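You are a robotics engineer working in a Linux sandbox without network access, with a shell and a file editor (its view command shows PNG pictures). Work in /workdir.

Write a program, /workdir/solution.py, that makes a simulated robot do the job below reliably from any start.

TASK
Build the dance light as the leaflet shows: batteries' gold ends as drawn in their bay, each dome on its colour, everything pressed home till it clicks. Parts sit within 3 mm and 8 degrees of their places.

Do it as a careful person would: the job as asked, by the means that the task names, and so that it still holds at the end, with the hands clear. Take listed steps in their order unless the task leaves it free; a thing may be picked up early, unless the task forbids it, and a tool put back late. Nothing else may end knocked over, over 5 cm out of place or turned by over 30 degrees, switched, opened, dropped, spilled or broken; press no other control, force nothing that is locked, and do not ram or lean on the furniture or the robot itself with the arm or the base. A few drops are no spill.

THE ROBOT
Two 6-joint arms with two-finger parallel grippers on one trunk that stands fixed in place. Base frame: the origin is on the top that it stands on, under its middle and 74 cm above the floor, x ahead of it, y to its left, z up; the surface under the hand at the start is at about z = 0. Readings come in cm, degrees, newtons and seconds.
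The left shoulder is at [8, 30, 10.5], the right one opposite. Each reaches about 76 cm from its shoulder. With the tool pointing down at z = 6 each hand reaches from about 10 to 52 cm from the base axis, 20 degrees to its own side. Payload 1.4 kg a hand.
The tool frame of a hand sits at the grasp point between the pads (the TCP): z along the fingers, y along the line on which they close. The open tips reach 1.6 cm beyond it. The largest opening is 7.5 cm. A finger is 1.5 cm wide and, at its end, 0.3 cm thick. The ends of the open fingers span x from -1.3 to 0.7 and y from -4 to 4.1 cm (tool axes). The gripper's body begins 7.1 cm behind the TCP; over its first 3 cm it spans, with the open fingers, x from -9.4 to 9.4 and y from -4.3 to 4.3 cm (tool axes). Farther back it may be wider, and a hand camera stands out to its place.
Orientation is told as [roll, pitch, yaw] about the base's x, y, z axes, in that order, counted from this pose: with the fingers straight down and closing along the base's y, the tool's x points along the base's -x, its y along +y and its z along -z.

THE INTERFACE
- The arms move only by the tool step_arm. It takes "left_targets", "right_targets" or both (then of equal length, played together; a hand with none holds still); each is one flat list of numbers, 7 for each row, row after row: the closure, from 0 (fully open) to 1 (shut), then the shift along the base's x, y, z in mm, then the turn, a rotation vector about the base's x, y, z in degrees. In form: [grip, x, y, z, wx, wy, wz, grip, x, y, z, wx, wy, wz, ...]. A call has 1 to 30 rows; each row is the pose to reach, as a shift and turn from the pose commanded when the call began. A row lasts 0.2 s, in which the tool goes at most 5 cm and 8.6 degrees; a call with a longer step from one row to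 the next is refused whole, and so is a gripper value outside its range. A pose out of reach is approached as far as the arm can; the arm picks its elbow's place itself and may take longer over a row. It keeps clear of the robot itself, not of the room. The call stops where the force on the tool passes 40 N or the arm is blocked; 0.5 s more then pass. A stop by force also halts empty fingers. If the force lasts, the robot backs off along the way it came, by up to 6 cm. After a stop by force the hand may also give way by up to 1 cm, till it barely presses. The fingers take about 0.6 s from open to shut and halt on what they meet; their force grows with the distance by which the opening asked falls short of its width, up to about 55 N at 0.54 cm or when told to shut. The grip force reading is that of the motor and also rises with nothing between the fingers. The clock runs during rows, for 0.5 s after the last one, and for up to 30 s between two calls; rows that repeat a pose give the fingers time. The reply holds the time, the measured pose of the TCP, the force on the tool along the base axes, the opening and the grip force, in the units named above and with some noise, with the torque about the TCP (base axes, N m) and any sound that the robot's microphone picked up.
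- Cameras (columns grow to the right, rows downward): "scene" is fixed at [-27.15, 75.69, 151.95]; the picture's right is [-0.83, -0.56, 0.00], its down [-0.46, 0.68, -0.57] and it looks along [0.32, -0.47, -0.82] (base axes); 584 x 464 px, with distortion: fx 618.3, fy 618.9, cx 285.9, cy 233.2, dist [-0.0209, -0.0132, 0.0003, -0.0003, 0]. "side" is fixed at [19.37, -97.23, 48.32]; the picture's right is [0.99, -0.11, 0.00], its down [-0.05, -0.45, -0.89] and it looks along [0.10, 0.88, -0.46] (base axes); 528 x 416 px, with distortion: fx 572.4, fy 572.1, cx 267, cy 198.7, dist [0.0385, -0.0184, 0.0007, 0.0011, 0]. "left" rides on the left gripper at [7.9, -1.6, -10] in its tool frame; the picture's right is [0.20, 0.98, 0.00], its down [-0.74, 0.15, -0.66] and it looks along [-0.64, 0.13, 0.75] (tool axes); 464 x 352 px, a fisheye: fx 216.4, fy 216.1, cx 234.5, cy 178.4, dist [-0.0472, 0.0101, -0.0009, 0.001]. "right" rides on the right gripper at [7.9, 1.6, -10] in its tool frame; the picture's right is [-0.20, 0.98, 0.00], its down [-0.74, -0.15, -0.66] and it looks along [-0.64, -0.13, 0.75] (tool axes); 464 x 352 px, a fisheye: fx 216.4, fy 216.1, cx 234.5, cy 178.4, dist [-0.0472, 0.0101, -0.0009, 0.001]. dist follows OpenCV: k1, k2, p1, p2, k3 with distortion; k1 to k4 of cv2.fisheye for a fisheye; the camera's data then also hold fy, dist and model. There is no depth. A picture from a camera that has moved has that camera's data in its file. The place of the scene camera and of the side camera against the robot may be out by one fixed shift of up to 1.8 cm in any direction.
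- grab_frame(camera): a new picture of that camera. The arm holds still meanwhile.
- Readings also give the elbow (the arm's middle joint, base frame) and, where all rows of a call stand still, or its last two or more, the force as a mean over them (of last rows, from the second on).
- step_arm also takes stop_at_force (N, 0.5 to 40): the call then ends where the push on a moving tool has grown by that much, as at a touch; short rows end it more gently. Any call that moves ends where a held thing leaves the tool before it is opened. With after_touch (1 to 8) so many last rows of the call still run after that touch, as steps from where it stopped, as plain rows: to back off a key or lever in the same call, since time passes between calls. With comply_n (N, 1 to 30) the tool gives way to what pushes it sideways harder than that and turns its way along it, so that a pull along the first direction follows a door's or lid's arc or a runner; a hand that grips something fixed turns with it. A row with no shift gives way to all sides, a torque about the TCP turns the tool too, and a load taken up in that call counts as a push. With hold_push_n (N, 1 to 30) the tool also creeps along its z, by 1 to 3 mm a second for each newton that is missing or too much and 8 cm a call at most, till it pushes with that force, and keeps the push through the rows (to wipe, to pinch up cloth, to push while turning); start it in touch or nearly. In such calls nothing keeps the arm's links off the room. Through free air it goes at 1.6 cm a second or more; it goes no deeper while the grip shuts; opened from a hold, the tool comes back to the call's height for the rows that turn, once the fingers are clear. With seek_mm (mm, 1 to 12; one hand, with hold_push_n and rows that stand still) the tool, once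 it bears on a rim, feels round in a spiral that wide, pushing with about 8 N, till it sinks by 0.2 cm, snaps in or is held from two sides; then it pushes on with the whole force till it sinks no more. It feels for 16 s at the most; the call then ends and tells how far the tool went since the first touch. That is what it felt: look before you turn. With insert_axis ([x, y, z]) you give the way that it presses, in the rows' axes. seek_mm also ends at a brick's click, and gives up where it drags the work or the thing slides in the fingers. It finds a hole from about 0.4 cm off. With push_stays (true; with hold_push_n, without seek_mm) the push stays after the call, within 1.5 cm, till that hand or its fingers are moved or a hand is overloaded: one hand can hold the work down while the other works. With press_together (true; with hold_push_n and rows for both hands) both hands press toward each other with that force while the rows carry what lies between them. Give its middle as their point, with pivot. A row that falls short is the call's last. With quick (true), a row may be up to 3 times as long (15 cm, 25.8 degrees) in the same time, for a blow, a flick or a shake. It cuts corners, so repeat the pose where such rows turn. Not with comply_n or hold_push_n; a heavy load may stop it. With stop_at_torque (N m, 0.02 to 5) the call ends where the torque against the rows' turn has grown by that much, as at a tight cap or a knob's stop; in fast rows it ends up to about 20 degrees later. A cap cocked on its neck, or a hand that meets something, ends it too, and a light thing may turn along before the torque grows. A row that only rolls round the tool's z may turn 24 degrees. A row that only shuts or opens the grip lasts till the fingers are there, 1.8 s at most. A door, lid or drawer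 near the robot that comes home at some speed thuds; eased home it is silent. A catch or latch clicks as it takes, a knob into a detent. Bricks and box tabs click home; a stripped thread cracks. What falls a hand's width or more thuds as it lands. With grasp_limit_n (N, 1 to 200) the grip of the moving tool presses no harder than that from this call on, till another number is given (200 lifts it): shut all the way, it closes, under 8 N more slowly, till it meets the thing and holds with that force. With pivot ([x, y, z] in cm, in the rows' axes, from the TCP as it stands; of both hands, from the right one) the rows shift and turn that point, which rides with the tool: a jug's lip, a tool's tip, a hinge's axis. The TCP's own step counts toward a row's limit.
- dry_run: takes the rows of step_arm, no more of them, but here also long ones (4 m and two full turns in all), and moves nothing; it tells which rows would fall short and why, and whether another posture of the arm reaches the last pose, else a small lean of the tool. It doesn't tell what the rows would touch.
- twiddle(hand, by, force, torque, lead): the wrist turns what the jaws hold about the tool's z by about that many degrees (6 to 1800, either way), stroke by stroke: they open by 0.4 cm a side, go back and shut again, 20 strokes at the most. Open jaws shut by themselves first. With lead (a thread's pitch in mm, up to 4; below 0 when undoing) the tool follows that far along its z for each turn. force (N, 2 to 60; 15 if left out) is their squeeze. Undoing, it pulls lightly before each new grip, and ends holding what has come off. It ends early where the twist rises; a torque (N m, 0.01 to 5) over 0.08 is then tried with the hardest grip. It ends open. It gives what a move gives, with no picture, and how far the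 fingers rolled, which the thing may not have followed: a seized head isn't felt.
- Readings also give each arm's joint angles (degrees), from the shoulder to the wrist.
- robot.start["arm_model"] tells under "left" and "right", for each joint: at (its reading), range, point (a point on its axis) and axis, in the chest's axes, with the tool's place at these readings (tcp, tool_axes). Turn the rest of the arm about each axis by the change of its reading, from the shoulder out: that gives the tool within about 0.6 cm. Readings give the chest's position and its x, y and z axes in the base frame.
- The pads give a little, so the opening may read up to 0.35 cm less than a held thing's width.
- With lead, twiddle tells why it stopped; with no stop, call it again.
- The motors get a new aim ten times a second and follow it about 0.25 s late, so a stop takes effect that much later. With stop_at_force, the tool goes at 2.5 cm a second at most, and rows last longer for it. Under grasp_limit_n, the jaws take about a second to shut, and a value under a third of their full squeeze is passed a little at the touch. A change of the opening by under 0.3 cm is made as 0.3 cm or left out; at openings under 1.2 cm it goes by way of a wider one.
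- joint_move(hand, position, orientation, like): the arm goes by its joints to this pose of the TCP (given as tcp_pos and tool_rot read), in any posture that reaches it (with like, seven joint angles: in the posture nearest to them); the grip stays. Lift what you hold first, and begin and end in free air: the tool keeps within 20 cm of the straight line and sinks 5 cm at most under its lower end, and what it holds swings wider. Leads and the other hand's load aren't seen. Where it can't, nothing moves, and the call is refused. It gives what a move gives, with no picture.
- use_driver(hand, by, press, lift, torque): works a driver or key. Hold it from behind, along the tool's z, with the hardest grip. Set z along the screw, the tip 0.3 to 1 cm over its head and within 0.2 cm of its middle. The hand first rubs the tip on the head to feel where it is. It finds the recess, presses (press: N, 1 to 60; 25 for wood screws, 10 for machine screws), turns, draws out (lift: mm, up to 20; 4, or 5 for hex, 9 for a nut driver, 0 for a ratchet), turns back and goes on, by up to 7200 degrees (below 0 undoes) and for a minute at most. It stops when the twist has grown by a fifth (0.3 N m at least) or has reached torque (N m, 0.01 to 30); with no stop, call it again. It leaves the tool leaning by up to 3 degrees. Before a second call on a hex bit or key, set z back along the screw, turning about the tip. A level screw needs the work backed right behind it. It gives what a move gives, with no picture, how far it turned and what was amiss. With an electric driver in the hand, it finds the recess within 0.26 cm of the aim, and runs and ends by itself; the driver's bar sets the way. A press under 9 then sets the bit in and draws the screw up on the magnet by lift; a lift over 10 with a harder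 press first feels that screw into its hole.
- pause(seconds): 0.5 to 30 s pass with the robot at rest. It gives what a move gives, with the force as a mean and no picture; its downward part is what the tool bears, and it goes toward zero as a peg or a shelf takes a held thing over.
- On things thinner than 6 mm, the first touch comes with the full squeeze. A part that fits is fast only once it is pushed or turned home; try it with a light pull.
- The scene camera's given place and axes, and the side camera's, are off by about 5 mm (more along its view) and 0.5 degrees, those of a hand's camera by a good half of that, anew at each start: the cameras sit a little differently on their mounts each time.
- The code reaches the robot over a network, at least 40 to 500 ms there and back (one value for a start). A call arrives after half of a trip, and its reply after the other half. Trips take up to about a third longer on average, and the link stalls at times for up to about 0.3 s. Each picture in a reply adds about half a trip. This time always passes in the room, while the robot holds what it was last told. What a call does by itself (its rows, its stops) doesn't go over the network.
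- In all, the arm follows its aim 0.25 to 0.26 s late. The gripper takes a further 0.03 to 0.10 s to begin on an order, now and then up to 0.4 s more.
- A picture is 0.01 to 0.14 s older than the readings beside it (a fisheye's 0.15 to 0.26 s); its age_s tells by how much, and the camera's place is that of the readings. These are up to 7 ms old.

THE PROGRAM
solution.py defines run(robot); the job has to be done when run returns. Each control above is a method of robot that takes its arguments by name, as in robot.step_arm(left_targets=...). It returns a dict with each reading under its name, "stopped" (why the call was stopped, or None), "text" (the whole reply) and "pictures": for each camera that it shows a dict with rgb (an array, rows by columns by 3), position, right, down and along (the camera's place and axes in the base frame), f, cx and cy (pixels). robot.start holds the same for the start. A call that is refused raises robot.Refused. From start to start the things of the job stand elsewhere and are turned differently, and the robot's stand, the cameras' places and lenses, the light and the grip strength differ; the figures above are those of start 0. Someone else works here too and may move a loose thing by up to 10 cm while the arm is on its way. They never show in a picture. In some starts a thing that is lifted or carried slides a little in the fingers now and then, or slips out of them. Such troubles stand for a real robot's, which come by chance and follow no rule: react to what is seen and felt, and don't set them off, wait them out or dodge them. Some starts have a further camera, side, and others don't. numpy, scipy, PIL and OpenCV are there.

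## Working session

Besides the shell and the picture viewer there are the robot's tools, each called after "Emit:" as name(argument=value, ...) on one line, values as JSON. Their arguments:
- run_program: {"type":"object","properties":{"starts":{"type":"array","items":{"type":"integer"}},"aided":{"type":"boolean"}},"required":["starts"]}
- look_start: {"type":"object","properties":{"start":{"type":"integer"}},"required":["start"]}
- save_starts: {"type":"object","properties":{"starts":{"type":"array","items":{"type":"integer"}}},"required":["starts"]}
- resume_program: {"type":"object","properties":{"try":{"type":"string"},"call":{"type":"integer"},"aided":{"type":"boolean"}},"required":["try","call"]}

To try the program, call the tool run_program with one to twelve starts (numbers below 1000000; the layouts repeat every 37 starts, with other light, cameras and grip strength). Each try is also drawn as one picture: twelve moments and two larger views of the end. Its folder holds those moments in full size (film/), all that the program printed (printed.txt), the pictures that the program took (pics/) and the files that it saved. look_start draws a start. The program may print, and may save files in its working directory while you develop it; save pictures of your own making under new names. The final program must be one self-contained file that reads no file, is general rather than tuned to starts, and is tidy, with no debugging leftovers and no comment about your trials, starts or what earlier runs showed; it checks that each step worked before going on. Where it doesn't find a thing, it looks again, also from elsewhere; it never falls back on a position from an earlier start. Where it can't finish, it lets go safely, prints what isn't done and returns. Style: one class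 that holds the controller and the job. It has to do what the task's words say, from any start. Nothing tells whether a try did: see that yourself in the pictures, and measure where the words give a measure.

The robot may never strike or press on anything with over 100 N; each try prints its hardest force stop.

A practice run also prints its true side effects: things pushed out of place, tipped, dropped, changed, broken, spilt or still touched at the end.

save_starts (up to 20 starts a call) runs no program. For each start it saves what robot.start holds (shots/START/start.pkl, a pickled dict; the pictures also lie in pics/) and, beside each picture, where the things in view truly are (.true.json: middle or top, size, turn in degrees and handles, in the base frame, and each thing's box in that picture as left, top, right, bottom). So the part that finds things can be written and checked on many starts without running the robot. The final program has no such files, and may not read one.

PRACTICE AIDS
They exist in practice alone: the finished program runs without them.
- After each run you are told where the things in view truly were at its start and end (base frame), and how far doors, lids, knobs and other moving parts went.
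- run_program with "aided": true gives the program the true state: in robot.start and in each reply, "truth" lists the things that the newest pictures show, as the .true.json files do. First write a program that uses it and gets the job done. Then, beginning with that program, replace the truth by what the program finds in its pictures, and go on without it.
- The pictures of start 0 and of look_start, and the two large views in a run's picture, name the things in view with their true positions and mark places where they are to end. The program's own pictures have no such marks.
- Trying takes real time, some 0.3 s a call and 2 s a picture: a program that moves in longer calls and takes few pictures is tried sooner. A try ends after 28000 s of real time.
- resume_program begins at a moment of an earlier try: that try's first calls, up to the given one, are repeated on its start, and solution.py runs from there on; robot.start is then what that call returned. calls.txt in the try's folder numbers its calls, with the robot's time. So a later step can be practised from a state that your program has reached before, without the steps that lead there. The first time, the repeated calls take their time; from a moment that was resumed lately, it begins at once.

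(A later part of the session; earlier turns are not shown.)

```bash
cd /workdir; cat src/m_plan.py src/p_job.py dev.py solution.py sol_dev.py build.py
```

```text
    # ---- planning

    def place_of(self, part):
        for arm in self.arms:
            if arm.held is part:
                return self.tool(arm) @ part.grasp
        return self.kit @ part.seat if part.built else part.pose

    def rate(self, arm, part, tools, width, goal=None):
        """How good each pose of the tool is for taking or leaving a part, or for pressing it home at a goal."""
        shape, tools = tools.shape[:-2], tools.reshape(-1, 4, 4)
        score = np.full(len(tools), -np.inf)
        slant = angle_between(tools[:, :3, :3] @ arm.seat[:3, 3], Z)
        able = np.flatnonzero((tools[:, 2, 2] < 0.35) & (np.abs(tools[:, 2, 1]) < 0.55) & ((slant < 62) | (goal is None)))
        q = self.postures(arm, tools[able])
        able, q = able[joint_margin(q) > 2], q[joint_margin(q) > 2]
        margin = np.minimum(joint_margin(q), joint_margin(self.postures(arm, shift(0, 0, HOVER) @ tools[able])))
        if len(able):
            gap = self.gap(arm, q, min(width, OPENING), ignore=part, load=False)
            ease = 6 * np.minimum(gap, 0.4) + np.minimum(gap, 1.5) + 20 * np.minimum(gap - 0.05, 0)
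            ease += np.minimum(margin, 12) / 6 - 8 * np.abs(tools[able, 2, 1])
            ease -= np.maximum(65 - q[:, 2], 0) / (20 if goal is None else 7)
            if goal is not None:
                wound = wind_up(arm.side, q, goal[:3, 3], 22)
                ease -= np.abs(wound).max(1) / 12 + np.maximum(np.abs(wound).max(1) - MOST_WIND_UP, 0) / 2
                ease -= np.maximum(slant[able] - 40, 0) / 8 + 20 * (joint_margin(q + wound) < 0)
            score[able] = np.where((gap > -0.25) & (margin > 1), ease, -np.inf)
        return score.reshape(shape)

    def options(self, arm, part, pose, holds, grip, home=False):
        """For each way to hold the part at a pose, the best pose of the tool and its score."""
        level = pose if part.kind == 'cover' else frame(pose[:3, 3], pose[:3, 2])
        tools = level @ spins(part.kind) @ holds[:, None]
        scores = self.rate(arm, part, tools, grip.width + RELEASE_GAP if home else grip.opening, pose if home else None)
        return tools[np.arange(len(holds)), scores.argmax(1)], scores.max(1)

    def ends(self, part, pose, arms, home=False):
        """The options of each arm and grip for one end of a part's way."""
        return {(arm.name, k): self.options(arm, part, pose, grip.holds, grip, home)
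                for arm in arms for k, grip in enumerate(grips(part.kind)) if grip.firm or not home}

    def carry(self, part, starts, finishes):
        """The best way to carry a part in one grasp, from the options at both ends."""
        plans = []
        for name, k in sorted(starts.keys() & finishes.keys()):
            grip, (takes, taking), (leaves, leaving) = grips(part.kind)[k], starts[name, k], finishes[name, k]
            best = (taking + leaving + grip.merit).argmax()
            plans.append(Record(arm=self.arms[name == 'right'], grip=grip, height=grip.heights[best], rest=None,
                                take=takes[best], leave=leaves[best], taking=taking[best],
                                score=taking[best] + leaving[best] + grip.merit[best]))
        return max(plans, key=lambda plan: plan.score)

    def free_spots(self, part):
        """Places with room all round on the table or a mat."""
        places = np.stack(combinations(np.arange(12, 48, 2.0), np.arange(-50, 51, 2.0)), 1)
        spots = np.c_[places, ground(self.room, places)]
        size = 6.5 if part.kind in ('ball', 'cover', 'spindle') else 4.5
        around = spots[:, None] + np.vstack([circle(size, 0, 12), circle(size / 2, 0, 7), circle(0, 0, 1)])
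        even = (ground(self.room, around) == spots[:, 2:]) & (at_cells(mean_over(self.room.open, (9, 9)), around) > 0.7)
        return spots[even.all(1) & (clearance(around + 0.5 * Z, 0.0, self.solids(self.arms[0], part)) > 0.45)]

    def rests(self, part, homes):
        """Poses in which to put a part down, with how well it can be carried home from each; the best first."""
        spots, resting = self.random.permutation(self.free_spots(part))[:50], resting_poses(part.kind, 30)
        if KINDS[part.kind].stands:
            resting = resting[1:]
        elif part.kind != 'cover':
            resting = np.concatenate([resting[1:], turn(2, np.arange(0, 180, 30))])
        poses = (shift(spots)[:, None] @ resting).reshape(-1, 4, 4)
        worth = np.full(len(poses), -np.inf)
        for (name, k), (_, leaving) in homes.items():
            grip = grips(part.kind)[k]
            usable = [hold for hold in np.argsort(-leaving - grip.merit)[:40] if np.isfinite(leaving[hold])][::2]
            if usable:
                tools = poses[:, None, None] @ turn(2, [0, 180]) @ grip.holds[usable, None]
                scores = self.rate(self.arms[name == 'right'], part, tools, grip.opening).max(2)
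                worth = np.maximum(worth, (scores + (leaving + grip.merit)[usable]).max(1))
        return [(worth[k], poses[k]) for k in np.argsort(-worth) if np.isfinite(worth[k])]

    def plan(self, part, arms):
        """How to carry a part home, or else to a rest from where that is easier."""
        starts, homes = self.ends(part, part.pose, arms), self.ends(part, self.kit @ part.seat, self.arms, True)
        best = self.carry(part, starts, homes)
        ideal = max((leaving + grips(part.kind)[k].merit).max() for (_, k), (_, leaving) in homes.items())
        if best.score < ideal + 4 - RELAY_COST:
            rests = self.rests(part, homes)
            for worth, pose in rests[:8] + rests[8:300:12]:
                if worth - RELAY_COST > best.score + 0.3:
                    plan = self.carry(part, starts, self.ends(part, pose, arms))
                    if np.isfinite(plan.score):
                        plan.rest, plan.score = pose, min(plan.score + 1 - min(plan.taking, 0), worth) - RELAY_COST
                        best = max(best, plan, key=lambda plan: plan.score)
        if not np.isfinite(best.score):
            best.arm = min(arms, key=lambda arm: -arm.side * part.pose[1, 3])
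        return best

    def easiest(self, steps):
        """Of the steps that may come next and the loose parts for them, the pair that is easiest to do."""
        pairs = [(step, part) for step in steps for part in self.like(step) if not part.built]
        if len(pairs) < 2:
            return pairs[0] if pairs else None
        starts = {id(part): part for _, part in pairs}
        starts = {key: self.ends(part, part.pose, self.arms) for key, part in starts.items()}
        homes = {id(step): self.ends(step, self.kit @ step.seat, self.arms, True) for step in steps}
        return max(pairs, key=lambda pair: max(self.carry(pair[1], starts[id(pair[1])], homes[id(pair[0])]).score, -9)
                   - 3 * pair[0].attempts)
    # ---- the job

    def get_ready(self):
        for arm in self.arms:
            self.follow(arm, [PARKED])
        for arm in self.arms:
            self.calibrate(arm)

    def battery_seats(self):
        """The poses of the batteries, as they are drawn on the floor of their bay."""
        arm, sides = self.arms[int(apply(self.kit, BAY)[1] < 0)], np.zeros(2)
        for reach in (22, 25, 28) * 2:
            for view in self.tour(arm, list(self.viewpoints(arm, apply(self.kit, BAY), reach, 25, 3000)[:1])):
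                if self.sight_kit(arm, view) is not None:
                    sides += [gold_side(view, self.kit, seat) for seat in BATTERY_SEATS]
            self.note('gold', sides)
            if np.abs(sides).min() > 0.2:
                return [frame([BAY[0], seat, 2.1], side * Y) for seat, side in zip(BATTERY_SEATS, sides)]
        raise Setback('the drawing in the battery bay cannot be made out')

    def recover(self):
        """Frees the hands after a setback and takes the arms out of the way."""
        for arm in self.arms:
            if arm.held:
                self.set_grip(arm, 0)
                if self.is_held(arm):
                    self.put_aside(arm)
                else:
                    self.parts = [part for part in self.parts if part is not arm.held]
                    self.let_go(arm)
        for arm in sorted(self.arms, key=lambda arm: -np.abs(arm.q - PARKED).max()):
            self.park(arm)

    def persist(self, action, *arguments):
        """Tries an action till it has worked."""
        for attempt in range(ATTEMPTS):
            try:
                if attempt:
                    self.recover()
                return action(*arguments)
            except (Setback, self.robot.Refused) as setback:
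                print('Setback: %s' % setback)
        raise Setback('gave up')

    def do_one(self, steps):
        """Does one of the steps that may come next."""
        steps = [step for step in steps if not step.done]
        if not steps:
            return
        if len([part for part in self.parts if part.kind == steps[0].kind and not part.built]) < len(steps):
            self.take_stock()
        pair = self.easiest(steps)
        if pair is None:
            raise Setback('no %s is to be found' % steps[0].kind)
        step, part = pair
        self.note('=====', step.kind, step.colour, step.seat[:3, 3], part.pose[:3, 3])
        step.attempts, part.seat = step.attempts + 1, step.seat
        try:
            self.build_in(part)
        finally:
            step.done = part.built

    def prepare(self):
        self.persist(self.get_ready)
        self.persist(self.take_stock)
        for step, seat in zip(self.stages[0], self.persist(self.battery_seats)):
            step.seat = seat

    def build(self):
        """Does the steps of the leaflet in their order; within a stage the order is free."""
        try:
            self.prepare()
            for steps in self.stages:
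                while not all(step.done for step in steps):
                    self.persist(self.do_one, steps)
        except Setback:
            pass
        self.stand_clear()
        left = [' '.join(filter(None, (step.colour, step.kind))) for steps in self.stages for step in steps if not step.done]
        print('Not done: ' + ', '.join(left) if left else 'The dance light is built.')

    def stand_clear(self):
        """Ends with empty hands, away from the work."""
        try:
            self.persist(self.recover)
        except Setback:
            for arm in self.arms:
                self.set_grip(arm, OPENING)


def run(robot):
    DanceLight(robot).build()
"""development harness: logs all calls, prints notes"""
import sys, pickle, time, traceback
sys.path.insert(0,'/workdir')
import core
from core import *
np.set_printoptions(precision=2,suppress=True,linewidth=200)
class Spy:
    def __init__(s,r):
        s._r=r; s.start=r.start; s.Refused=r.Refused; s.n=0; s.truth=r.start.get('truth'); s.f=open('calls.pkl','wb')
    def __getattr__(s,name):
        def call(**k):
            o=getattr(s._r,name)(**k); s.n+=1
            if o.get('truth'): s.truth=o['truth']
            pickle.dump((s.n,name,k,{a:b for a,b in o.items() if a!='pictures'}),s.f); s.f.flush()
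            return o
        return call
class Dev(DanceLight):
    def __init__(s,robot):
        core.print=s.say
        s.vf=open('views.pkl','wb'); s.nv=0; s.tag=''; s.t0=time.time()
        super().__init__(Spy(robot))
    def note(s,*w):
        if not hasattr(s,'lf'): s.lf=open('log.txt','w')
        if w[0]=='kit':
            if abs(w[2][:3]).max()<.25 and s.robot.n>45: return
            w=(w[0],w[1],w[2],w[4])
        if w[0]=='stock': w=('stock',' '.join(f'{c or k}:{f}@{p[0]:.0f},{p[1]:.0f}' for k,c,f,p in w[1]))
        print(f"[{s.robot.n} {s.reply['time']:.0f}s]",*[(round(float(x),2) if isinstance(x,(float,np.floating)) else x) for x in w],flush=True,file=s.lf)
    def say(s,t):
        s.note(t); s.said=getattr(s,'said',0)+1
        if s.said<5 or not t.startswith('Setback'): print(f'[{s.robot.n}]',t[:110])
    def look(s,arm):
        v=super().look(arm); v.n=s.nv; s.nv+=1
        pickle.dump(dict(vars(v),arm=arm.name,q=arm.q,seat=arm.seat,width=arm.width,tag=s.tag,call=s.robot.n,state=s.state.copy(),truth=s.robot.truth,
            held=arm.held and dict(vars(arm.held))),s.vf); s.vf.flush()
        return v
    only=None; resume=None
    def prepare(s):
        if s.resume:
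            run,n=s.resume; import glob
            vars(s).update(pickle.load(open(glob.glob(f'/workdir/runs/{run}*')[0]+f'/snap{n}.pkl','rb'))); s.read(s.robot.start)
        else: super().prepare()
        if s.only: s.stages=[st for st in s.stages if st[0].kind in s.only]
    def do_one(s,steps):
        pickle.dump({k:v for k,v in vars(s).items() if k not in('robot','lf','vf','reply','t0','nv')}|{'arms':[Record(**{**vars(a),'lens':Record(**{k:v for k,v in vars(a.lens).items() if k not in('looks','edges')})}) for a in s.arms]},open(f'snap{s.robot.n}.pkl','wb'))
        super().do_one(steps)
    def show(s,arm,*w):
        o=s.reply; T=s.tool(arm)
        s.note(*w,arm.name[0],'p',T[:3,3],'F',arm.force,'T',np.array(o[arm.name+'_torque']),'w',arm.width,o[arm.name+'_grip_force'],'cmd-q',arm.command-arm.motors,o['stopped'] or '')
    def save_state(s):
        pickle.dump((s.state,s.covariance,[(a.seat,a.slack,a.command,a.play,a.grip) for a in s.arms],s.robot.n),open('state.pkl','wb'))
    def load_state(s,run):
        s.state,s.covariance,A,n=pickle.load(open(f'/workdir/runs/{run}/state.pkl','rb'))
        for a,x in zip(s.arms,A): a.seat,a.slack,a.command,a.play,a.grip=x; a.q=a.motors-a.slack
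def stream(path):
    out=[]
    with open(path,'rb') as f:
        while True:
            try: out.append(pickle.load(f))
            except (EOFError,pickle.UnpicklingError): return out
def views(run):
    import glob
    return [Record(**{'plain':True,**d}) for d in stream(sorted(glob.glob(f"/workdir/runs/{run}*"))[0]+'/views.pkl')]
def calls(run):
    import glob
    return stream(sorted(glob.glob(f"/workdir/runs/{run}*"))[0]+'/calls.pkl')
def startup(d,gauge=True):
    for a in d.arms: d.follow(a,[PARKED])
    d.state[34:]=30,3,0
    if gauge:
        b=[t for t in d.robot.truth if 'base' in t['name']][0]
        K=shift(*b['centre'][:2],0)@turn(2,b['yaw']); d.state[34:]=*apply(K,HUB)[:2],b['yaw']; d.covariance[34:,34:]=np.diag([.03,.03,.3])**2
    d.room=[box(shift(63,5,15),(15,60,15)),box(shift(30,3,4),(25,55,5))]
    for a in d.arms:
        Q=d.viewpoints(a,[30,3,4],30); d.travel(a,Q[np.abs(Q-a.q).max(1).argmin()])
        d.sight_kit(a,d.look(a)); d.calibrate(a); d.travel(a,PARKED)
def room0(d,dx=0,dy=0):
    d.ground=lambda p: np.where((abs(p[...,0]-35.75-dx)<14.75)&((abs(p[...,1]-19.5-dy)<10.5)|(abs(p[...,1]+33.5-dy)<10.5)),.8,0.)
    d.room=[box(shift(35.75+dx,19.5+dy,.4),(14.75,10.5,.4)),box(shift(35.75+dx,-33.5+dy,.4),(14.75,10.5,.4)),
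            box(shift(53+dx,-3+dy,0)@turn(1,25)@shift(3,0,15),(3.5,21,16)),box(shift(48+dx,52+dy,5.5),(17,14,6)),box(shift(80+dx,0,20),(4,80,30))]
def closeup(d,a,P,reach,slant,n=1,tag='',gap=1.5):
    """n views at about that slant, spread in azimuth"""
    Q=np.vstack([d.viewpoints(a,P,reach,slant+8,4000,gap) for k in range(3)])
    C=(d.tool(a,Q)@a.seat)[:,:3,3]-P; s=angle_between(C,Z); k=s>slant-8; Q=Q[k]; C=C[k]
    if not len(Q): d.note('no view',tag); return
    ch=[np.abs(Q-a.q).max(1).argmin()]
    while len(ch)<n: ch.append(angle_between(C[:,None],C[ch]).min(1).argmax())
    for i in ch:
        d.tag=tag; d.travel(a,Q[i]); d.look(a)
def face(v,P,half=2.5,k=50,up=Z):
    """perspective view centred on P, plane through P square to the ray, k px/cm"""
    P=np.asarray(P,float); r=unit(P-v.pose[:3,3]); u=unit(up-r*(up@r)); x=np.cross(r,u)
    hx,hy=(half,half) if np.isscalar(half) else half
    a,b=np.meshgrid(np.arange(-hx,hx,1/k),np.arange(hy,-hy,-1/k))
    return cv2.remap(v.rgb,project(v,P+a[...,None]*x+b[...,None]*u).astype(np.float32),None,cv2.INTER_CUBIC)
def plane(v,T,hx,hy,k=50):
    """picture on the x-y plane of pose T"""
    a,b=np.meshgrid(np.arange(-hx,hx,1/k),np.arange(hy,-hy,-1/k))
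    return cv2.remap(v.rgb,project(v,T[:3,3]+a[...,None]*T[:3,0]+b[...,None]*T[:3,1]).astype(np.float32),None,cv2.INTER_CUBIC)
def ticks(im,k=50,g=1.0):
    im=(255*(im/255.)**g).astype(np.uint8); h,w=im.shape[:2]
    for i in range(-20,21):
        for j in range(-20,21):
            x,y=w//2+int(i*k),h//2+int(j*k)
            if 0<=x<w and 0<=y<h: cv2.circle(im,(x,y),2 if i==j==0 else 1,(255,0,255),-1)
    return im
def truth_parts(d,T=None):
    """parts from the truth (start 0 has the three unlisted ones added)"""
    T=T or json.load(open('/workdir/shots/0/pics/000_scene.true.json'))['things']; P=[]
    for t in T:
        n=t['name']; c=np.array(t['centre'],float); y=t['yaw']
        if 'base' in n: continue
        kind='cover' if 'cover' in n else 'battery' if 'battery' in n else 'bulb' if 'bulb' in n else 'dome' if 'dome' in n else 'knob' if 'wheel' in n else n
        if kind=='battery': pose=frame(c,turn(2,y)[:3,1])
        elif kind=='cover': pose=shift(c-[0,0,.9])@turn(2,y)
        else: pose=frame(c,Z if t['tilt']<45 else turn(2,y)[:3,0])@shift(0,0,{'bulb':-.9,'dome':-1.7,'knob':-.9}[kind])
        P.append(Record(kind=kind,colour=n.split()[0] if kind=='dome' else None,pose=pose,built=False,seat=None,grasp=None))
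    for kind,c in (('knob',(35.75,-44.1,.8)),('spindle',(38.1,-34.12,2.0)),('ball',(44.57,-29.1,5.3))):
        P.append(Record(kind=kind,colour=None,pose=shift(c),built=False,seat=None,grasp=None))
    return P
def overlay(v,parts,k=3):
    im=cv2.resize(v.rgb,None,fx=k,fy=k,interpolation=cv2.INTER_CUBIC)
    for kind,pose in parts:
        for u in project(v,apply(pose,skin(kind,24))): cv2.circle(im,tuple(int(x) for x in np.round((u+.5)*k-.5)),1,(255,0,255),-1)
    return im
import json
import sys
sys.path.insert(0,'/workdir')
from dev import *
def run(robot):
    d=Dev(robot); d.only=('spindle','ball'); d.build()
import sys
sys.path.insert(0,'/workdir')
from dev import *
def run(robot):
    Dev(robot).build()
import glob
open('/workdir/core.py','w').write('\n\n'.join(open(f).read().rstrip('\n')+'\n' for f in sorted(glob.glob('/workdir/src/*.py'))).replace('\n\n\n    # ----','\n\n    # ----'))
```

```bash
cd /workdir; cat src/k_control.py
```

```text
# ---------------------------------------------------------------- the controller and the job

HOVER = 2.5  # how high over a part the hand begins to move straight
RELEASE_GAP = 0.7  # how much wider than a part the fingers are opened to let it go
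GRIP_FORCE, NIP_FORCE = 45, 15
RELAY_COST = 2.5  # how much better a way home by way of the table has to be than the direct one
ATTEMPTS = 8
WANTED = {'battery': 2, 'bulb': 6}
# Till the room has been seen, the hands stay high and no farther ahead than they are at the start.
UNSEEN_ROOM = Record(solids=[box(shift(63, 0, 15), (15, 70, 15)), box(shift(30, 0, 4), (25, 70, 5))])


def leaflet():
    """The stages of the job in their order, each with its steps; how the batteries lie is left to be seen."""
    def stage(kind, seats, colours=(None,) * 6):
        return [Record(kind=kind, colour=colour, seat=seat, attempts=0, done=False) for seat, colour in zip(seats, colours)]
    return [stage('battery', [None, None]), stage('cover', [shift(BAY[0], 0, 3.6)]), stage('bulb', shift(SOCKETS + 0.65 * Z)),
            stage('dome', shift(SOCKETS), HUES), stage('knob', [shift(SHAFT)]), stage('spindle', [shift(HUB + 1.2 * Z)]),
            stage('ball', [shift(HUB + 10.55 * Z)])]


def is_parked(arm):
    return np.abs(arm.q - PARKED).max() < 5


class Setback(Exception):
    """A step did not work out and has to be begun again."""


class NoWay(Setback):
    """The arm cannot get to where it is wanted."""


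class DanceLight:

    def __init__(self, robot):
        self.robot = robot
        self.arms = [Record(name=name, side=side, errors=slice(first, first + 17), grip=0.0, held=None,
                            play=FRICTION.copy(), slack=np.zeros(6), motors=None)
                     for name, side, first in (('left', 1, 0), ('right', -1, 17))]
        self.clicked = False
        self.read(robot.start)
        for arm in self.arms:
            arm.command = arm.motors.copy()
            picture = robot.start['pictures'].get(arm.name) or self.grab(arm.name)
            arm.seat = invert(links(arm.side, arm.motors)[6]) @ camera_pose(picture)
        self.state = np.zeros(37)  # the errors of both arms, then x, y and yaw of the base
        self.state[34] = 30
        self.covariance = np.diag(np.r_[ARM_SPREAD, ARM_SPREAD, 5, 5, 20] ** 2)
        self.room, self.wood, self.parts = UNSEEN_ROOM, [], []
        self.mistakes = []  # the parts that a closer look did not bear out
        self.stages, self.surveys = leaflet(), 0
        self.random = np.random.default_rng(0)

    # ---- readings

    def read(self, reply):
        self.reply = reply
        heard = reply.get('heard') or ''
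        if 'snap' in heard or 'pop' in heard:
            self.clicked = heard.rfind('snap') > heard.rfind('pop')
        for arm in self.arms:
            pose = shift(reply[arm.name + '_tcp_pos'])
            pose[:3, :3] = Rotation.from_euler('xyz', reply[arm.name + '_tool_rot'], degrees=True).as_matrix()
            motors = solve_joints(arm.side, pose @ DOWN)
            told = np.delete(reply[arm.name + '_joint angles'], 2)
            if not np.all(np.abs(motors - told) < 0.5):
                motors = told
            if arm.motors is not None:
                arm.slack = np.clip(arm.slack + motors - arm.motors, -BACKLASH, BACKLASH)
            arm.motors, arm.q = motors, motors - arm.slack
            arm.width = reply[arm.name + '_gripper_width']
            arm.force = np.array(reply[arm.name + '_ft_force'])

    def grab(self, camera):
        return self.robot.grab_frame(camera=camera)['pictures'][camera]

    def other(self, arm):
        return self.arms[arm is self.arms[0]]

    def tool(self, arm, q=None):
        return true_tool(arm.side, self.state[arm.errors], arm.q if q is None else q)

    def postures(self, arm, tool):
        return readings_for(arm.side, self.state[arm.errors], tool)

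    def camera_seat(self, arm):
        return arm.seat @ twist(self.state[arm.errors][11:])

    @property
    def kit(self):
        return kit_pose(self.state[34:])

    def look(self, arm):
        """A picture from the hand's camera, with the hand itself marked as hiding the room."""
        view = make_view(self.grab(arm.name))
        view.tool = self.tool(arm)
        view.pose = view.tool @ self.camera_seat(arm)
        arm.lens = mask_hand(view, arm.width)
        return arm.lens

    # ---- moving

    def send(self, arm, commands, **options):
        """Plays joint commands as rows of the tool's pose; False if the arm was stopped."""
        poses = links(arm.side, np.vstack([arm.command, commands]))[6]
        rows = np.c_[np.full(len(commands), arm.grip), 10 * (poses[1:, :3, 3] - poses[0, :3, 3]),
                     untwist(poses[1:] @ invert(poses[0]))[:, 3:]]
        self.read(self.robot.step_arm(**{arm.name + '_targets': rows.ravel().tolist()}, **options))
        arm.command = arm.motors.copy() if self.reply['stopped'] else commands[-1]
        return not self.reply['stopped']

    def drive(self, arm, corners, pace=4.5, **options):
        """Plays joint commands along straight stretches, no more than pace cm a row."""
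        fine = np.vstack([arm.command, corners])
        fine = np.vstack([np.linspace(a, b, 2 + int(np.abs(b - a).max()))[1:] for a, b in zip(fine, fine[1:])])
        poses = links(arm.side, np.vstack([arm.command, fine]))[6]
        effort = np.cumsum(np.maximum(norm(np.diff(poses[:, :3, 3], axis=0)) / pace,
                                      norm(untwist(poses[1:] @ invert(poses[:-1]))[:, 3:]) / 8.2) + 1e-6)
        marks = np.linspace(0, effort[-1], 2 + int(effort[-1]))[1:]
        commands = np.stack([np.interp(marks, np.r_[0, effort], np.r_[a, b]) for a, b in zip(arm.command, fine.T)], 1)
        return all(self.send(arm, commands[first:first + 30], **options) for first in range(0, len(commands), 30))

    def lead(self, arm, path):
        """Commands that run ahead of a path of postures by what friction and backlash hold the joints back."""
        commands, at, ahead, play = [], arm.q, arm.command - arm.q, arm.play + BACKLASH
        for q in path:
            moving, way = np.abs(q - at) > 0.03, np.sign(q - at)
            needed = play * np.interp(np.abs(q - at), (0.1, 0.8), (0.7, 1))
            ahead = np.where(moving, way * np.clip(way * ahead, needed, play + 0.3), np.clip(ahead, -play - 0.3, play + 0.3))
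            at = np.where(moving, q, at)
            commands.append(at + ahead)
        return np.array(commands)

    def follow(self, arm, path, pace=4.5):
        if not self.drive(arm, self.lead(arm, path), pace):
            raise Setback('the %s arm was stopped on its way' % arm.name)

    def solids(self, arm, ignore=None, now=False):
        """All that the arm has to keep clear of: now, or once the other arm has made way."""
        solids = self.room.solids + self.wood + kit_solids(self.kit) + ROBOT_FEET
        for part in self.parts:
            if part is not arm.held and part is not ignore:
                solids = solids + part_solids(part.kind, self.place_of(part))
        other = self.other(arm)
        frames = links(other.side, other.q if now or other.held else PARKED)
        return solids + [box(frames[6] @ shift(0, 0, -10), (10.5, 7, 12)), box(frames[2] @ shift(14, 0, 4), (18, 4, 6)),
                         box(frames[1] @ shift(0, 0, 13), (4, 5, 17))]

    def gap(self, arm, q, width=None, ignore=None, load=True, now=False):
        """How far the arm, with what it holds, is from everything else at each posture."""
        balls = hand_balls(arm.side, arm.width if width is None else width)
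        if load and arm.held:
            rim = apply(arm.held.grasp, skin(arm.held.kind, 8))
            balls = np.vstack([balls, np.c_[rim, np.zeros(len(rim))]])
        hand = apply(self.tool(arm, q), balls[:, :3])
        folded = (distance(UPPER_ARM_SOLID, apply(invert(links(arm.side, q)[1]), hand)) - balls[:, 3]).min(1)
        points, radii = arm_balls(arm.side, q + self.state[arm.errors][:6])
        return np.minimum(folded, clearance(np.concatenate([hand, points], 1), np.r_[balls[:, 3], radii],
                                            self.solids(arm, ignore, now)))

    def route(self, arm, goal):
        """The corners of a way to a posture that keeps clear of everything."""
        def is_clear(a, b):
            path = np.linspace(a, b, 3 + int(np.abs(b - a).max() / 2))
            away = np.abs(path[:, None] - [arm.q, goal]).max(2)
            return np.all(self.gap(arm, path, now=True) > np.minimum((ends - 0.25 + 0.06 * away).min(1), 2.0))

        def ways_out(q):
            tool = self.tool(arm, q)
            lifted = [shift(0, 0, rise) @ tool @ shift(0, 0, -back) for rise, back in ((4, 0), (2, 5), (10, 0), (6, 9))]
            folded = [q + share * (PARKED - q) * [0, 1, 1, 0, 0, 0] for share in (0.3, 0.6, 1)]
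            return [[q]] + [[q, via] for via in list(self.postures(arm, np.array(lifted))) + folded
                            if joint_margin(via) > 0 and is_clear(q, via)]

        def length(way):
            return (20 + np.abs(np.diff(way, axis=0)).max(1)).sum()
        ends = self.gap(arm, np.array([arm.q, goal]), now=True)
        if is_clear(arm.q, goal):
            return [goal]
        trees = ways_out(arm.q), ways_out(goal)
        pairs = [(first, last) for first in trees[0] for last in trees[1]]
        for _ in range(300):
            for first, last in sorted(pairs, key=lambda pair: length(pair[0] + pair[1][::-1])):
                if is_clear(first[-1], last[-1]):
                    way, corners = first + last[::-1], []
                    while len(way) > 1:
                        way = way[next((k for k in range(len(way) - 1, 1, -1) if is_clear(way[0], way[k])), 1):]
                        corners.append(way[0])
                    return corners
            target = self.random.uniform([-70, -40, 40, -30, 40, -110], [90, 50, 140, 85, 140, 110])
            nearest = [min(tree, key=lambda way: norm(way[-1] - target)) for tree in trees]
            steps = [way[-1] + (target - way[-1]) * min(1, 35 / norm(target - way[-1])) for way in nearest]
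            pairs = []
            for k, (way, step) in enumerate(zip(nearest, steps)):
                if is_clear(way[-1], step):
                    trees[k].append(way + [step])
                    pair = [trees[k][-1], min(trees[1 - k], key=lambda other: norm(other[-1] - step))]
                    pairs.append(pair[::1 - 2 * k])
        raise NoWay('no clear way for the %s arm' % arm.name)

    def travel(self, arm, goal):
        other = self.other(arm)
        if goal is not PARKED and not other.held and not is_parked(other):
            self.park(other)
        for corner in self.route(arm, goal):
            self.follow(arm, [corner], 3.0 if arm.held else 4.5)

    def park(self, arm):
        """Takes the arm out of the way; the move by joints there makes sure of what the arm is commanded."""
        self.travel(arm, PARKED)
        tool = links(arm.side, PARKED)[6]
        self.read(self.robot.joint_move(hand=arm.name, position=tool[:3, 3].tolist(), like=np.insert(PARKED, 2, 0).tolist(),
                                        orientation=Rotation.from_matrix((tool @ DOWN)[:3, :3]).as_euler('xyz', True).tolist()))
        arm.command = PARKED.copy()

    def line(self, arm, tool):
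        """The postures that lead the tool along a straight line."""
        start = self.tool(arm)
        count = 2 + int(norm(tool[:3, 3] - start[:3, 3]))
        path = self.postures(arm, between(start, tool, np.linspace(0, 1, count)[1:]))
        if np.isnan(path).any():
            raise Setback('out of reach')
        return np.clip(path, *LIMITS.T)

    def glide(self, arm, tool, pace=1.0):
        self.follow(arm, self.line(arm, tool), pace)

    def settle(self, arm, tool, point, tolerance, most):
        """Nudges the joints till a point in the tool's axes rests where it would at the pose."""
        for _ in range(most):
            if norm((apply(self.tool(arm), point) - apply(tool, point)) / tolerance) < 1:
                break
            self.glide(arm, tool, 0.15)

    def press(self, arm, tool, point, force, way=()):
        """Aims the tool at a pose and winds the soft joints up so far that it bears down on the point with the force."""
        q = self.line(arm, tool)[-1]
        wound = wind_up(arm.side, q, point, force)
        wound *= min(1, MOST_WIND_UP / (np.abs(wound).max() + 1e-9))
        last = q + np.clip(10 * wound, -1, 1) * (arm.play + BACKLASH) + wound
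        self.drive(arm, list(self.lead(arm, way)) + [last], 0.2 + force / 25 if force else 0.8)

    def set_grip(self, arm, width, **options):
        arm.grip = float(np.clip(1 - width / OPENING, 0, 1))
        self.send(arm, np.tile(arm.command, (2, 1)), **options)

    # ---- looking

    def viewpoints(self, arm, target, reach, steepest=35, count=1500, gap=2.5):
        """Postures from which the camera sees the target clear of the fingers, at most so far from straight down."""
        random = self.random
        slant, azimuth = steepest * np.sqrt(random.uniform(0, 1, count)), random.uniform(-180, 180, count)
        sight = turn(2, azimuth) @ turn(1, 180 - slant) @ turn(2, random.uniform(-180, 180, count))
        tools = (shift(target) @ sight @ shift(0, 0, -reach) @ turn(1, random.uniform(10, 24, count))
                 @ shift(-arm.seat[:3, 3]))
        q = self.postures(arm, tools)
        q = q[joint_margin(q) > 5][:250]
        return q[self.gap(arm, q) > gap] if len(q) else q

    def survey(self, arm, spots, reach=32, most=8):
        """Takes pictures till each of the spots on the table has been seen twice from near and above."""
        targets = spots[self.random.integers(0, len(spots), 30)]
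        choices = np.vstack([self.viewpoints(arm, target, reach, 40, 60) for target in targets])
        cameras = self.tool(arm, choices) @ self.camera_seat(arm)
        away = cameras[:, None, :3, 3] - spots
        worth = np.clip(2.2 - norm(away) / reach, 0, 1) * np.clip((60 - angle_between(away, Z)) / 25, 0, 1)
        worth *= is_free(arm.lens, project(moved(arm.lens, np.eye(4)), apply(invert(cameras), spots)))
        wanted, chosen = np.full(len(spots), 1.8), []
        while len(choices) and len(chosen) < most:
            gain = np.minimum(worth, wanted).dot(wanted)
            if gain.max() < 0.04 * len(spots):
                break
            chosen.append(choices[gain.argmax()])
            wanted = np.maximum(wanted - worth[gain.argmax()], 0)
            worth[norm(cameras[:, :3, 3] - cameras[gain.argmax(), :3, 3]) < 0.3 * reach] = 0
        return list(self.tour(arm, chosen))

    def tour(self, arm, postures):
        """Yields a picture from each of the postures that the arm can get to."""
        while postures:
            postures.sort(key=lambda q: np.abs(q - arm.q).max())
            try:
                self.travel(arm, postures.pop(0))
            except NoWay:
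                continue
            yield self.look(arm)

    def sight_kit(self, arm, view):
        """Learns from a picture of the base where it stands and how the arm is truly built.

        Gives the pose that the base has for this arm in this posture, or None if the picture does not show it.
        """
        domed = [part.colour for part in self.parts if part.kind == 'dome' and part.built]
        solids = kit_solids(np.eye(4))[4:]
        solids += [solid for part in self.parts if part.built for solid in part_solids(part.kind, part.seat)]
        if arm.held:
            solids += part_solids(arm.held.kind, invert(self.kit) @ view.tool @ arm.held.grasp)
        kit, matches = find_kit(view, domed)
        if kit is not None:
            fit = fit_discs(view, align_to_spots(view, kit, matches, domed), solids)
        else:
            kit, fit = self.kit, fit_discs(view, invert(self.kit) @ view.pose, solids)
        if not fit:
            return None
        camera, spread = fit

        def misfit(state):
            errors = state[arm.errors]
            expected = invert(kit_pose(state[34:])) @ true_tool(arm.side, errors, arm.q) @ arm.seat @ twist(errors[11:])
            return untwist(shift(-HUB) @ expected @ invert(camera) @ shift(HUB))
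        noise = spread + np.diag(ARM_NOISE ** 2)
        slope, miss = jacobian(misfit, self.state), misfit(self.state)
        if miss @ np.linalg.solve(slope @ self.covariance @ slope.T + noise, miss) > 40 or self.covariance[36, 36] > 99:
            self.forget_kit(5, 20)
            self.state[34:] = *apply(kit, HUB)[:2], heading(kit[:3, 0])
        state = self.state
        for _ in range(3):
            slope = jacobian(misfit, state)
            gain = self.covariance @ slope.T @ np.linalg.inv(slope @ self.covariance @ slope.T + noise)
            state = self.state - gain @ (misfit(state) + slope @ (self.state - state))
        self.state, self.covariance = state, self.covariance - gain @ slope @ self.covariance
        self.note('kit', arm.name, miss, misfit(state), state[34:], np.sqrt(np.diag(spread)))
        leeway = np.diag((3 * ARM_NOISE) ** 2)
        return self.kit @ about_hub(leeway @ np.linalg.solve(leeway + spread, misfit(state)))

    def forget_kit(self, shifted, turned):
        """Allows for the base having been moved by about so much."""
        self.covariance[34:, 34:] += np.diag([shifted, shifted, turned]) ** 2

    def find_base(self, arm):
        """Looks for the base from above, first where it is thought to be and then round about."""
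        hub = apply(self.kit, HUB)
        for target in np.vstack([hub, hub, hub + circle(12, 0, 5), [(25, y, TOP) for y in (0, 25, -25)]]):
            choices = self.viewpoints(arm, target, 26 if arm.held is None else 30)
            if len(choices):
                self.travel(arm, choices[np.abs(choices - arm.q).max(1).argmin()])
                if self.sight_kit(arm, self.look(arm)) is not None:
                    return
        raise Setback('the base is not to be seen')

    def calibrate(self, arm):
        """Looks at the base from postures that differ as much as may be."""
        self.find_base(arm)
        hub = apply(self.kit, HUB)
        choices = np.vstack([self.viewpoints(arm, hub, reach, 50) for reach in (15, 20, 25)])
        chosen = [arm.q]
        for _ in range(7):
            apart = norm((choices[:, None] - chosen) * [1, 1, 1, 1, 1, 0.7]).min(1)
            chosen.append(choices[apart.argmax()])
        for view in self.tour(arm, chosen[1:]):
            self.sight_kit(arm, view)

    def take_stock(self):
        """Looks over the whole table to learn what stands where; every other time from nearer by."""
        self.surveys += 1
        reach = 32 if self.surveys % 2 else 27
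        spots = np.stack(combinations(np.arange(10, 70, 3.0), np.arange(-63, 64, 3.0), [0]), 1)
        if self.room is not UNSEEN_ROOM:
            spots = spots[at_cells(self.room.open, spots) > 0.5]
        views = []
        for arm in self.arms:
            far = norm(spots[:, :2] - [6, 30 * arm.side])
            views += self.survey(arm, spots[(spots[:, 1] * arm.side > -3) & (far > 7) & (far < 63)], reach, int(8200 / reach ** 2))
            self.find_base(arm)
        self.park(arm)
        for view in views:
            blank_out(view, apply(self.kit, KIT_SIZE * np.stack(combinations((-1, 0, 1), (-1, 0, 1), (0, 1)), 1)), 1)
        if self.room is UNSEEN_ROOM:
            self.room = map_room(views) or UNSEEN_ROOM
            if self.room is UNSEEN_ROOM:
                raise Setback('the mats and the leaflet are not to be seen')
        found = find_parts(views, self.room, room_round([box(self.kit, KIT_SIZE)], 1) > 0)
        self.parts = [part for part in self.parts if part.built]
        for part in sorted(found, key=self.doubt):
            if len(self.like(part)) < WANTED.get(part.kind, 1):
                self.parts.append(part)
        self.wood = find_wood(views, self.room, [part for part in self.parts if not part.built])
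        self.note('stock', [(part.kind, part.colour, round(part.fit, 2), middle_of(part.kind, part.pose)) for part in self.parts if not part.built])

    def like(self, sort):
        """The known parts of the same kind and colour."""
        return [part for part in self.parts if (part.kind, part.colour) == (sort.kind, sort.colour)]

    def doubt(self, part):
        """Low for a part that fits the pictures well and is not where one was wrongly seen before."""
        return 0.2 * sum(other.kind == part.kind and norm((other.pose - part.pose)[:3, 3]) < 2 for other in self.mistakes) - part.fit

    def note(self, *what):
        pass
```

```bash
cd /workdir; cat src/b_shapes.py
```

```text
# ---------------------------------------------------------------- shapes

def box(pose, half, corner=0.0, padding=0.0):
    """A solid block; with rounded upright corners it can be a cylinder, and with padding all round a ball."""
    return Record(pose=pose, half=np.asarray(half, float), corner=corner, padding=padding)


def cylinder(pose, radius, bottom, top):
    return box(pose @ shift(0, 0, (bottom + top) / 2), (radius, radius, (top - bottom) / 2), radius)


def distance(solid, points):
    """How far points lie outside a solid."""
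    local = np.abs((points - solid.pose[:3, 3]) @ solid.pose[:3, :3]) - solid.half
    x, y, z = local[..., 0] + solid.corner, local[..., 1] + solid.corner, local[..., 2]
    flat = np.hypot(np.maximum(x, 0), np.maximum(y, 0)) + np.minimum(np.maximum(x, y), 0) - solid.corner
    return np.hypot(np.maximum(flat, 0), np.maximum(z, 0)) + np.minimum(np.maximum(flat, z), 0) - solid.padding


def clearance(points, radii, solids, enough=3.0):
    """For each body, made of balls (bodies x balls x 3), the gap to the table and the solids."""
    gap = np.minimum((points[..., 2] - radii).min(-1), enough)
    flat, sizes = points.reshape(-1, 3), np.broadcast_to(radii, points.shape[:-1]).ravel()
    low, high = flat.T - sizes - enough, flat.T + sizes + enough
    for solid in solids:
        reach = np.abs(solid.pose[:3, :3]) @ solid.half + solid.padding
        near = np.arange(len(flat))
        for k in (2, 1, 0):
            near = near[(low[k, near] < solid.pose[k, 3] + reach[k]) & (high[k, near] > solid.pose[k, 3] - reach[k])]
        np.minimum.at(gap, near // points.shape[-2], distance(solid, flat[near]) - sizes[near])
    return gap


def hidden(view, points, solids, margin=0.12):
    """Which points have a solid between them and the camera."""
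    ray = unit(view.pose[:3, 3] - points)
    steps = points[:, None] + ray[:, None] * np.r_[0.3:3:0.3, 3:12:0.6][:, None]
    result = np.zeros(len(points), bool)
    for solid in solids:
        result |= distance(solid, steps).min(1) < margin
    return result


# The outline of a finger in the tool's axes: z, its two edges in x, and its thickness.
FINGER = np.array([[1.6, -0.45, 0.45, 0.3], [0.0, -1.4, 0.65, 0.7], [-2.2, -3.1, 0.75, 1.25], [-4.3, -5.0, 0.8, 2.0],
                   [-5.8, -7.4, 0.8, 2.7], [-7.0, -9.6, 0.8, 3.3]])
FINGER_TIP, PAD, OPENING = 1.6, 1.5, 7.5
UPPER_ARM_SOLID = box(shift(0, 0, 13), (3.5, 4, 16))
ROBOT_FEET = [cylinder(shift(6, 30, 0), 5, 0, 14), cylinder(shift(6, -30, 0), 5, 0, 14), cylinder(shift(-1, 0, 0), 7, 0, 40)]


def finger_points(width, sign):
    points = []
    for z in (1.6, 1.1, 0.5, -0.2, -1.0, -2.0, -3.1, -4.3, -5.7, -7.0):
        low, high, thickness = (np.interp(-z, -FINGER[:, 0], FINGER[:, k]) for k in (1, 2, 3))
        for x in np.linspace(low, high, 2 + int((high - low) / 1.8)):
            points += [(x, sign * width / 2, z), (x, sign * (width / 2 + thickness), z)]
    return np.array(points)


def hand_balls(side, width):
    """The gripper and its camera as balls (x, y, z, radius) in the tool's axes."""
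    fingers = np.vstack([finger_points(width, 1), finger_points(width, -1)])
    fingers[:, 0] = np.where(fingers[:, 2] > 0.4, np.copysign(np.maximum(abs(fingers[:, 0]), PAD / 2), fingers[:, 0]), fingers[:, 0])
    rack = [(x, y, -8.7, 1.6) for x in (-8.2, -5.5, -2.8, -0.3) for y in (-3.1, 0, 3.1)]
    motor = [(-TCP[0], 0, z, 3.1) for z in (-12, -15, -18, -21)]
    camera = [(8.4, -1.7 * side, -10.5, 2.1), (5, -1.0 * side, -11.7, 1.2), (2, -0.5 * side, -11.7, 1.2)]
    return np.vstack([np.c_[fingers, np.zeros(len(fingers))], rack, motor, camera])


def arm_balls(side, q):
    """The forearm and the wrist as balls: their middles for each posture, and their radii."""
    frames = links(side, q)
    forearm = apply(frames[2], [(x, 0, FOREARM[1]) for x in (4, 9, 14, 19, FOREARM[0])])
    wrist = apply(frames[4], [(0, 0, 0), (0, 0, 3.5), (0, 0, 7)])
    return np.concatenate([forearm, wrist], -2), np.full(8, 3.5)


# ---------------------------------------------------------------- the kit

HUES = {'red': (345, 8), 'orange': (12, 32), 'yellow': (38, 62), 'green': (105, 152), 'blue': (205, 240),
        'purple': (262, 300)}
TOP, HUB, DISC_RADIUS = 4.0, np.array([2.8, 0, 4.0]), 1.9
SOCKETS = HUB + circle(5.2, 0, 6)
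SHAFT, BAY = np.array([10.3, -5.6, TOP]), np.array([-8.15, 0, 0.8])
BATTERY_SEATS = (2.53, -2.53)
MAT = 0.8
KIT_SIZE = np.array([12, 7.5, TOP])


def kit_solids(kit):
    """The bare base, with its open bay."""
    walls = [((3.35, 0), (8.65, 7.5)), ((-11.55, 0), (0.45, 7.5)), ((-8.2, 6.45), (3, 1.05)), ((-8.2, -6.45), (3, 1.05))]
    solids = [box(kit @ shift(*middle, TOP / 2), (*half, TOP / 2)) for middle, half in walls]
    solids += [cylinder(kit @ shift(socket), 1.08, 0, 0.6) for socket in SOCKETS]
    return solids + [cylinder(kit @ shift(HUB), 1.15, 0, 1.2), cylinder(kit @ shift(SHAFT), 0.3, 0, 1.0)]


def arc(radius, middle, tall, first, last, count):
    angle = np.radians(np.linspace(first, last, count))
    return list(zip(radius * np.cos(angle), middle + tall * np.sin(angle)))


# What is known of each kind of part:
#   pieces  the profiles (radius, height) of its convex pieces
#   blocks  the cylinders (radius, bottom, top) that enclose it
#   coat    how it looks at some heights; None stands for its own colour
#   least   how well it has to fit the pictures to count as found
#   middle  the height of its middle, width its thickness there, stands its own height when upright in its holder
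#   grips   where to hold it: width, heights, how far the fingertips pass the axis, and the hand's least and most lean
#   nose    the height of the end that has to find the hole
#   clear   how high over its seat it is clear of the base, rim how high it stays if it misses its hole
#   catch   how far off it still finds its hole
DEPTHS = (0.3, 0.45, 0.7)
KINDS = {
    'battery': Record(pieces=[[(1.3, -2.5), (1.3, 2.2)], [(0.35, 2.2), (0.35, 2.5)]], blocks=[(1.3, -2.5, 2.5)],
                      coat=[('gold', 1.2), ('gold', 1.7), ('grey', -0.4), ('grey', -1.6)], least=0.35,
                      middle=0.0, width=2.6, stands=2.5, grips=[(2.6, (0,), DEPTHS, 60, 120)],
                      nose=0, clear=3.2, rim=1.2, catch=0.25),
    'cover': Record(coat=[('grey', 0.3)], least=0.42, middle=0.3, width=1.2, stands=0,
                    grips=[(1.2, (1.1,), DEPTHS, 0, 40)], nose=0, clear=0.4, rim=0.4, catch=0.2),
    'bulb': Record(pieces=[[(0.7, 0)] + arc(0.7, 1.2, 0.7, 0, 90, 6), [(0.27, -0.6), (0.27, 0)]],
                   blocks=[(0.3, -0.6, 0), (0.7, 0, 1.8)], coat=[('white', 0.35), ('white', 0.9), ('white', 1.4)], least=0.35,
                   middle=0.9, width=1.4, stands=0.75, grips=[(1.4, (0.85, 1.05), DEPTHS, 0, 110)],
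                   nose=-0.6, clear=0.65, rim=0.5, catch=0.12),
    'dome': Record(pieces=[[(1.4, 0)] + arc(1.4, 2.1, 1.3, 0, 90, 7)], blocks=[(1.4, 0, 2.7), (1.05, 2.7, 3.4)],
                   coat=[(None, 0.8), (None, 1.7), (None, 2.6)], least=0.45,
                   middle=1.6, width=2.8, stands=0, grips=[(2.8, (1.6,), DEPTHS, 0, 110)],
                   nose=0, clear=2.6, rim=0.6, catch=0.14),
    'knob': Record(pieces=[[(1.0, 0), (1.0, 1.8)]], blocks=[(1.0, 0, 1.8)], coat=[('white', 0.6), ('white', 1.3)], least=0.5,
                   middle=0.9, width=2.0, stands=0, grips=[(2.0, (1.1,), DEPTHS, 0, 110)],
                   nose=0, clear=1.0, rim=0.95, catch=0.12),
    'spindle': Record(pieces=[[(0.6, 0.3), (0.6, 5.1)], [(0.9, 0), (0.9, 0.3)], [(0.38, 5.1), (0.38, 6.35)],
                              [(0.38, -1.2), (0.38, 0)]], blocks=[(0.9, 0, 0.3), (0.6, -1.2, 6.35)], coat=[], least=0.28,
                      middle=2.6, width=1.2, stands=1.2, grips=[(1.2, (2.0, 3.0), DEPTHS, 0, 110)],
                      nose=-1.2, clear=1.2, rim=1.2, catch=0.1),
    'ball': Record(pieces=[arc(3.97, 0, 3.97, -90, 90, 19), [(0.95, 3.8), (0.95, 5.85)], [(0.9, -4.25), (0.9, -3.8)],
                           [(0.95, 5.85)], [(0.9, -4.25)], [(0.42, -4.25)]],
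                   blocks=[(1.0, -4.25, 5.9)], coat=[], least=0.28,
                   middle=0.0, width=7.9, stands=4.53, grips=[(1.95, (5.0, 5.25), DEPTHS, 0, 105)],
                   nose=-4.25, clear=1.3, rim=1.2, catch=0.12),
}
NIP = 1.45  # the ball is too big for the fingers, but their tips can nip it this far short of its middle
PLATE, FIN = np.array([3.2, 5.7, 0.15]), np.array([0.5, 1.8, 0.75])


def part_solids(kind, pose):
    if kind == 'cover':
        return [box(pose @ shift(0, 0, PLATE[2]), PLATE), box(pose @ shift(0, 0, 2 * PLATE[2] + FIN[2]), FIN)]
    globe = [box(pose, (0, 0, 0), 0, KINDS[kind].width / 2)] * (kind == 'ball')
    return globe + [cylinder(pose, *block) for block in KINDS[kind].blocks]


@lru_cache(None)
def pieces(kind, count=28):
    """Points on each convex piece of a part, in its own axes."""
    if kind == 'cover':
        corners = np.stack(combinations(*[(-1, 1)] * 3), 1)
        return [(corners + Z)[corners[:, 2] > 0] * PLATE, (corners + Z) * FIN + 2 * PLATE * Z]
    return [np.vstack([circle(*point, count) for point in profile]) for profile in KINDS[kind].pieces]


def skin(kind, count):
    """Points all over a part, in its own axes."""
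    if kind == 'cover':
        return np.stack(combinations(PLATE[0] * np.linspace(-1, 1, 3), PLATE[1] * np.linspace(-1, 1, 5), [0]), 1)
    return np.vstack(pieces(kind, count))


@lru_cache(None)
def grips(kind):
    """The ways to hold a part: the tool's poses in the part's axes and their merit. Only a firm grip can press it home."""
    found = []
    for width, heights, depths, least, most in KINDS[kind].grips:
        leans = np.arange(-120, 121, 5 if kind in ('bulb', 'dome') else 10)
        lean, depth, height = combinations(leans[(abs(leans) >= least) & (abs(leans) <= most)], depths, heights)
        holds = shift(0, 0, height) @ turn(1, lean) @ DOWN @ shift(0, 0, depth - FINGER_TIP)
        merit = 6 * (depth - 0.3) - 3 * (height - heights[0]) * (kind != 'spindle')
        if kind == 'ball':
            room = norm(apply(holds, hand_balls(1, width)[:, :3])).min(1) - KINDS[kind].width / 2
            merit += 12 * np.minimum(room - 0.25, 0) - 99 * (room < -0.1)
        found.append(Record(holds=turn(2, 90 * (kind == 'cover')) @ holds, merit=merit, heights=height, firm=True,
                            width=width, opening=width + (2.6 if kind == 'ball' else 1.4), play=(-0.42, 0.12)))
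    if kind == 'ball':
        lean, roll = combinations(np.arange(0, 181, 15), np.arange(0, 360, 20))
        holds = turn(1, lean) @ turn(2, roll) @ DOWN @ shift(0, 0, -FINGER_TIP - NIP)
        holds = holds[distance(part_solids(kind, np.eye(4))[1], apply(holds, hand_balls(1, OPENING)[:, :3])).min(1) > 1]
        found.append(Record(holds=holds, merit=np.full(len(holds), -2.0), heights=np.zeros(len(holds)), firm=False,
                            width=7.0, opening=OPENING, play=(-1.2, 0.4)))
    return found


def resting_poses(kind, step, tips=(0,)):
    """The ways in which a part stands and lies on a level plane, with its middle over the origin, or is tipped there."""
    if kind == 'cover':
        return turn(2, np.arange(0, 180, step / 2))
    tilt, height = {'ball': (119, 3.78), 'spindle': (93.5, 0.75)}.get(kind, (90, KINDS[kind].width / 2))
    yaw, tip = combinations(np.arange(0, 360, step), tips)
    height += abs(tip) / 150 * (kind != 'ball')
    lying = turn(2, yaw) @ shift(0, 0, height) @ turn(1, tilt + tip) @ shift(0, 0, -KINDS[kind].middle)
    return np.concatenate([[shift(0, 0, KINDS[kind].stands)], lying])


def spins(kind, step=12):
    """The turns about its axis that leave a part as it was."""
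    return turn(2, np.arange(0, 360, 180 if kind == 'cover' else step))


def middle_of(kind, pose):
    return apply(pose, KINDS[kind].middle * Z)


def nearest_twin(kind, pose, other):
    """The pose, turned about its axis as far as the part allows, to be most like the other."""
    if kind == 'cover':
        return max(pose @ spins(kind), key=lambda twin: twin[:3, 0] @ other[:3, 0])
    return frame(pose[:3, 3], pose[:3, 2], other[:3, 0])
```

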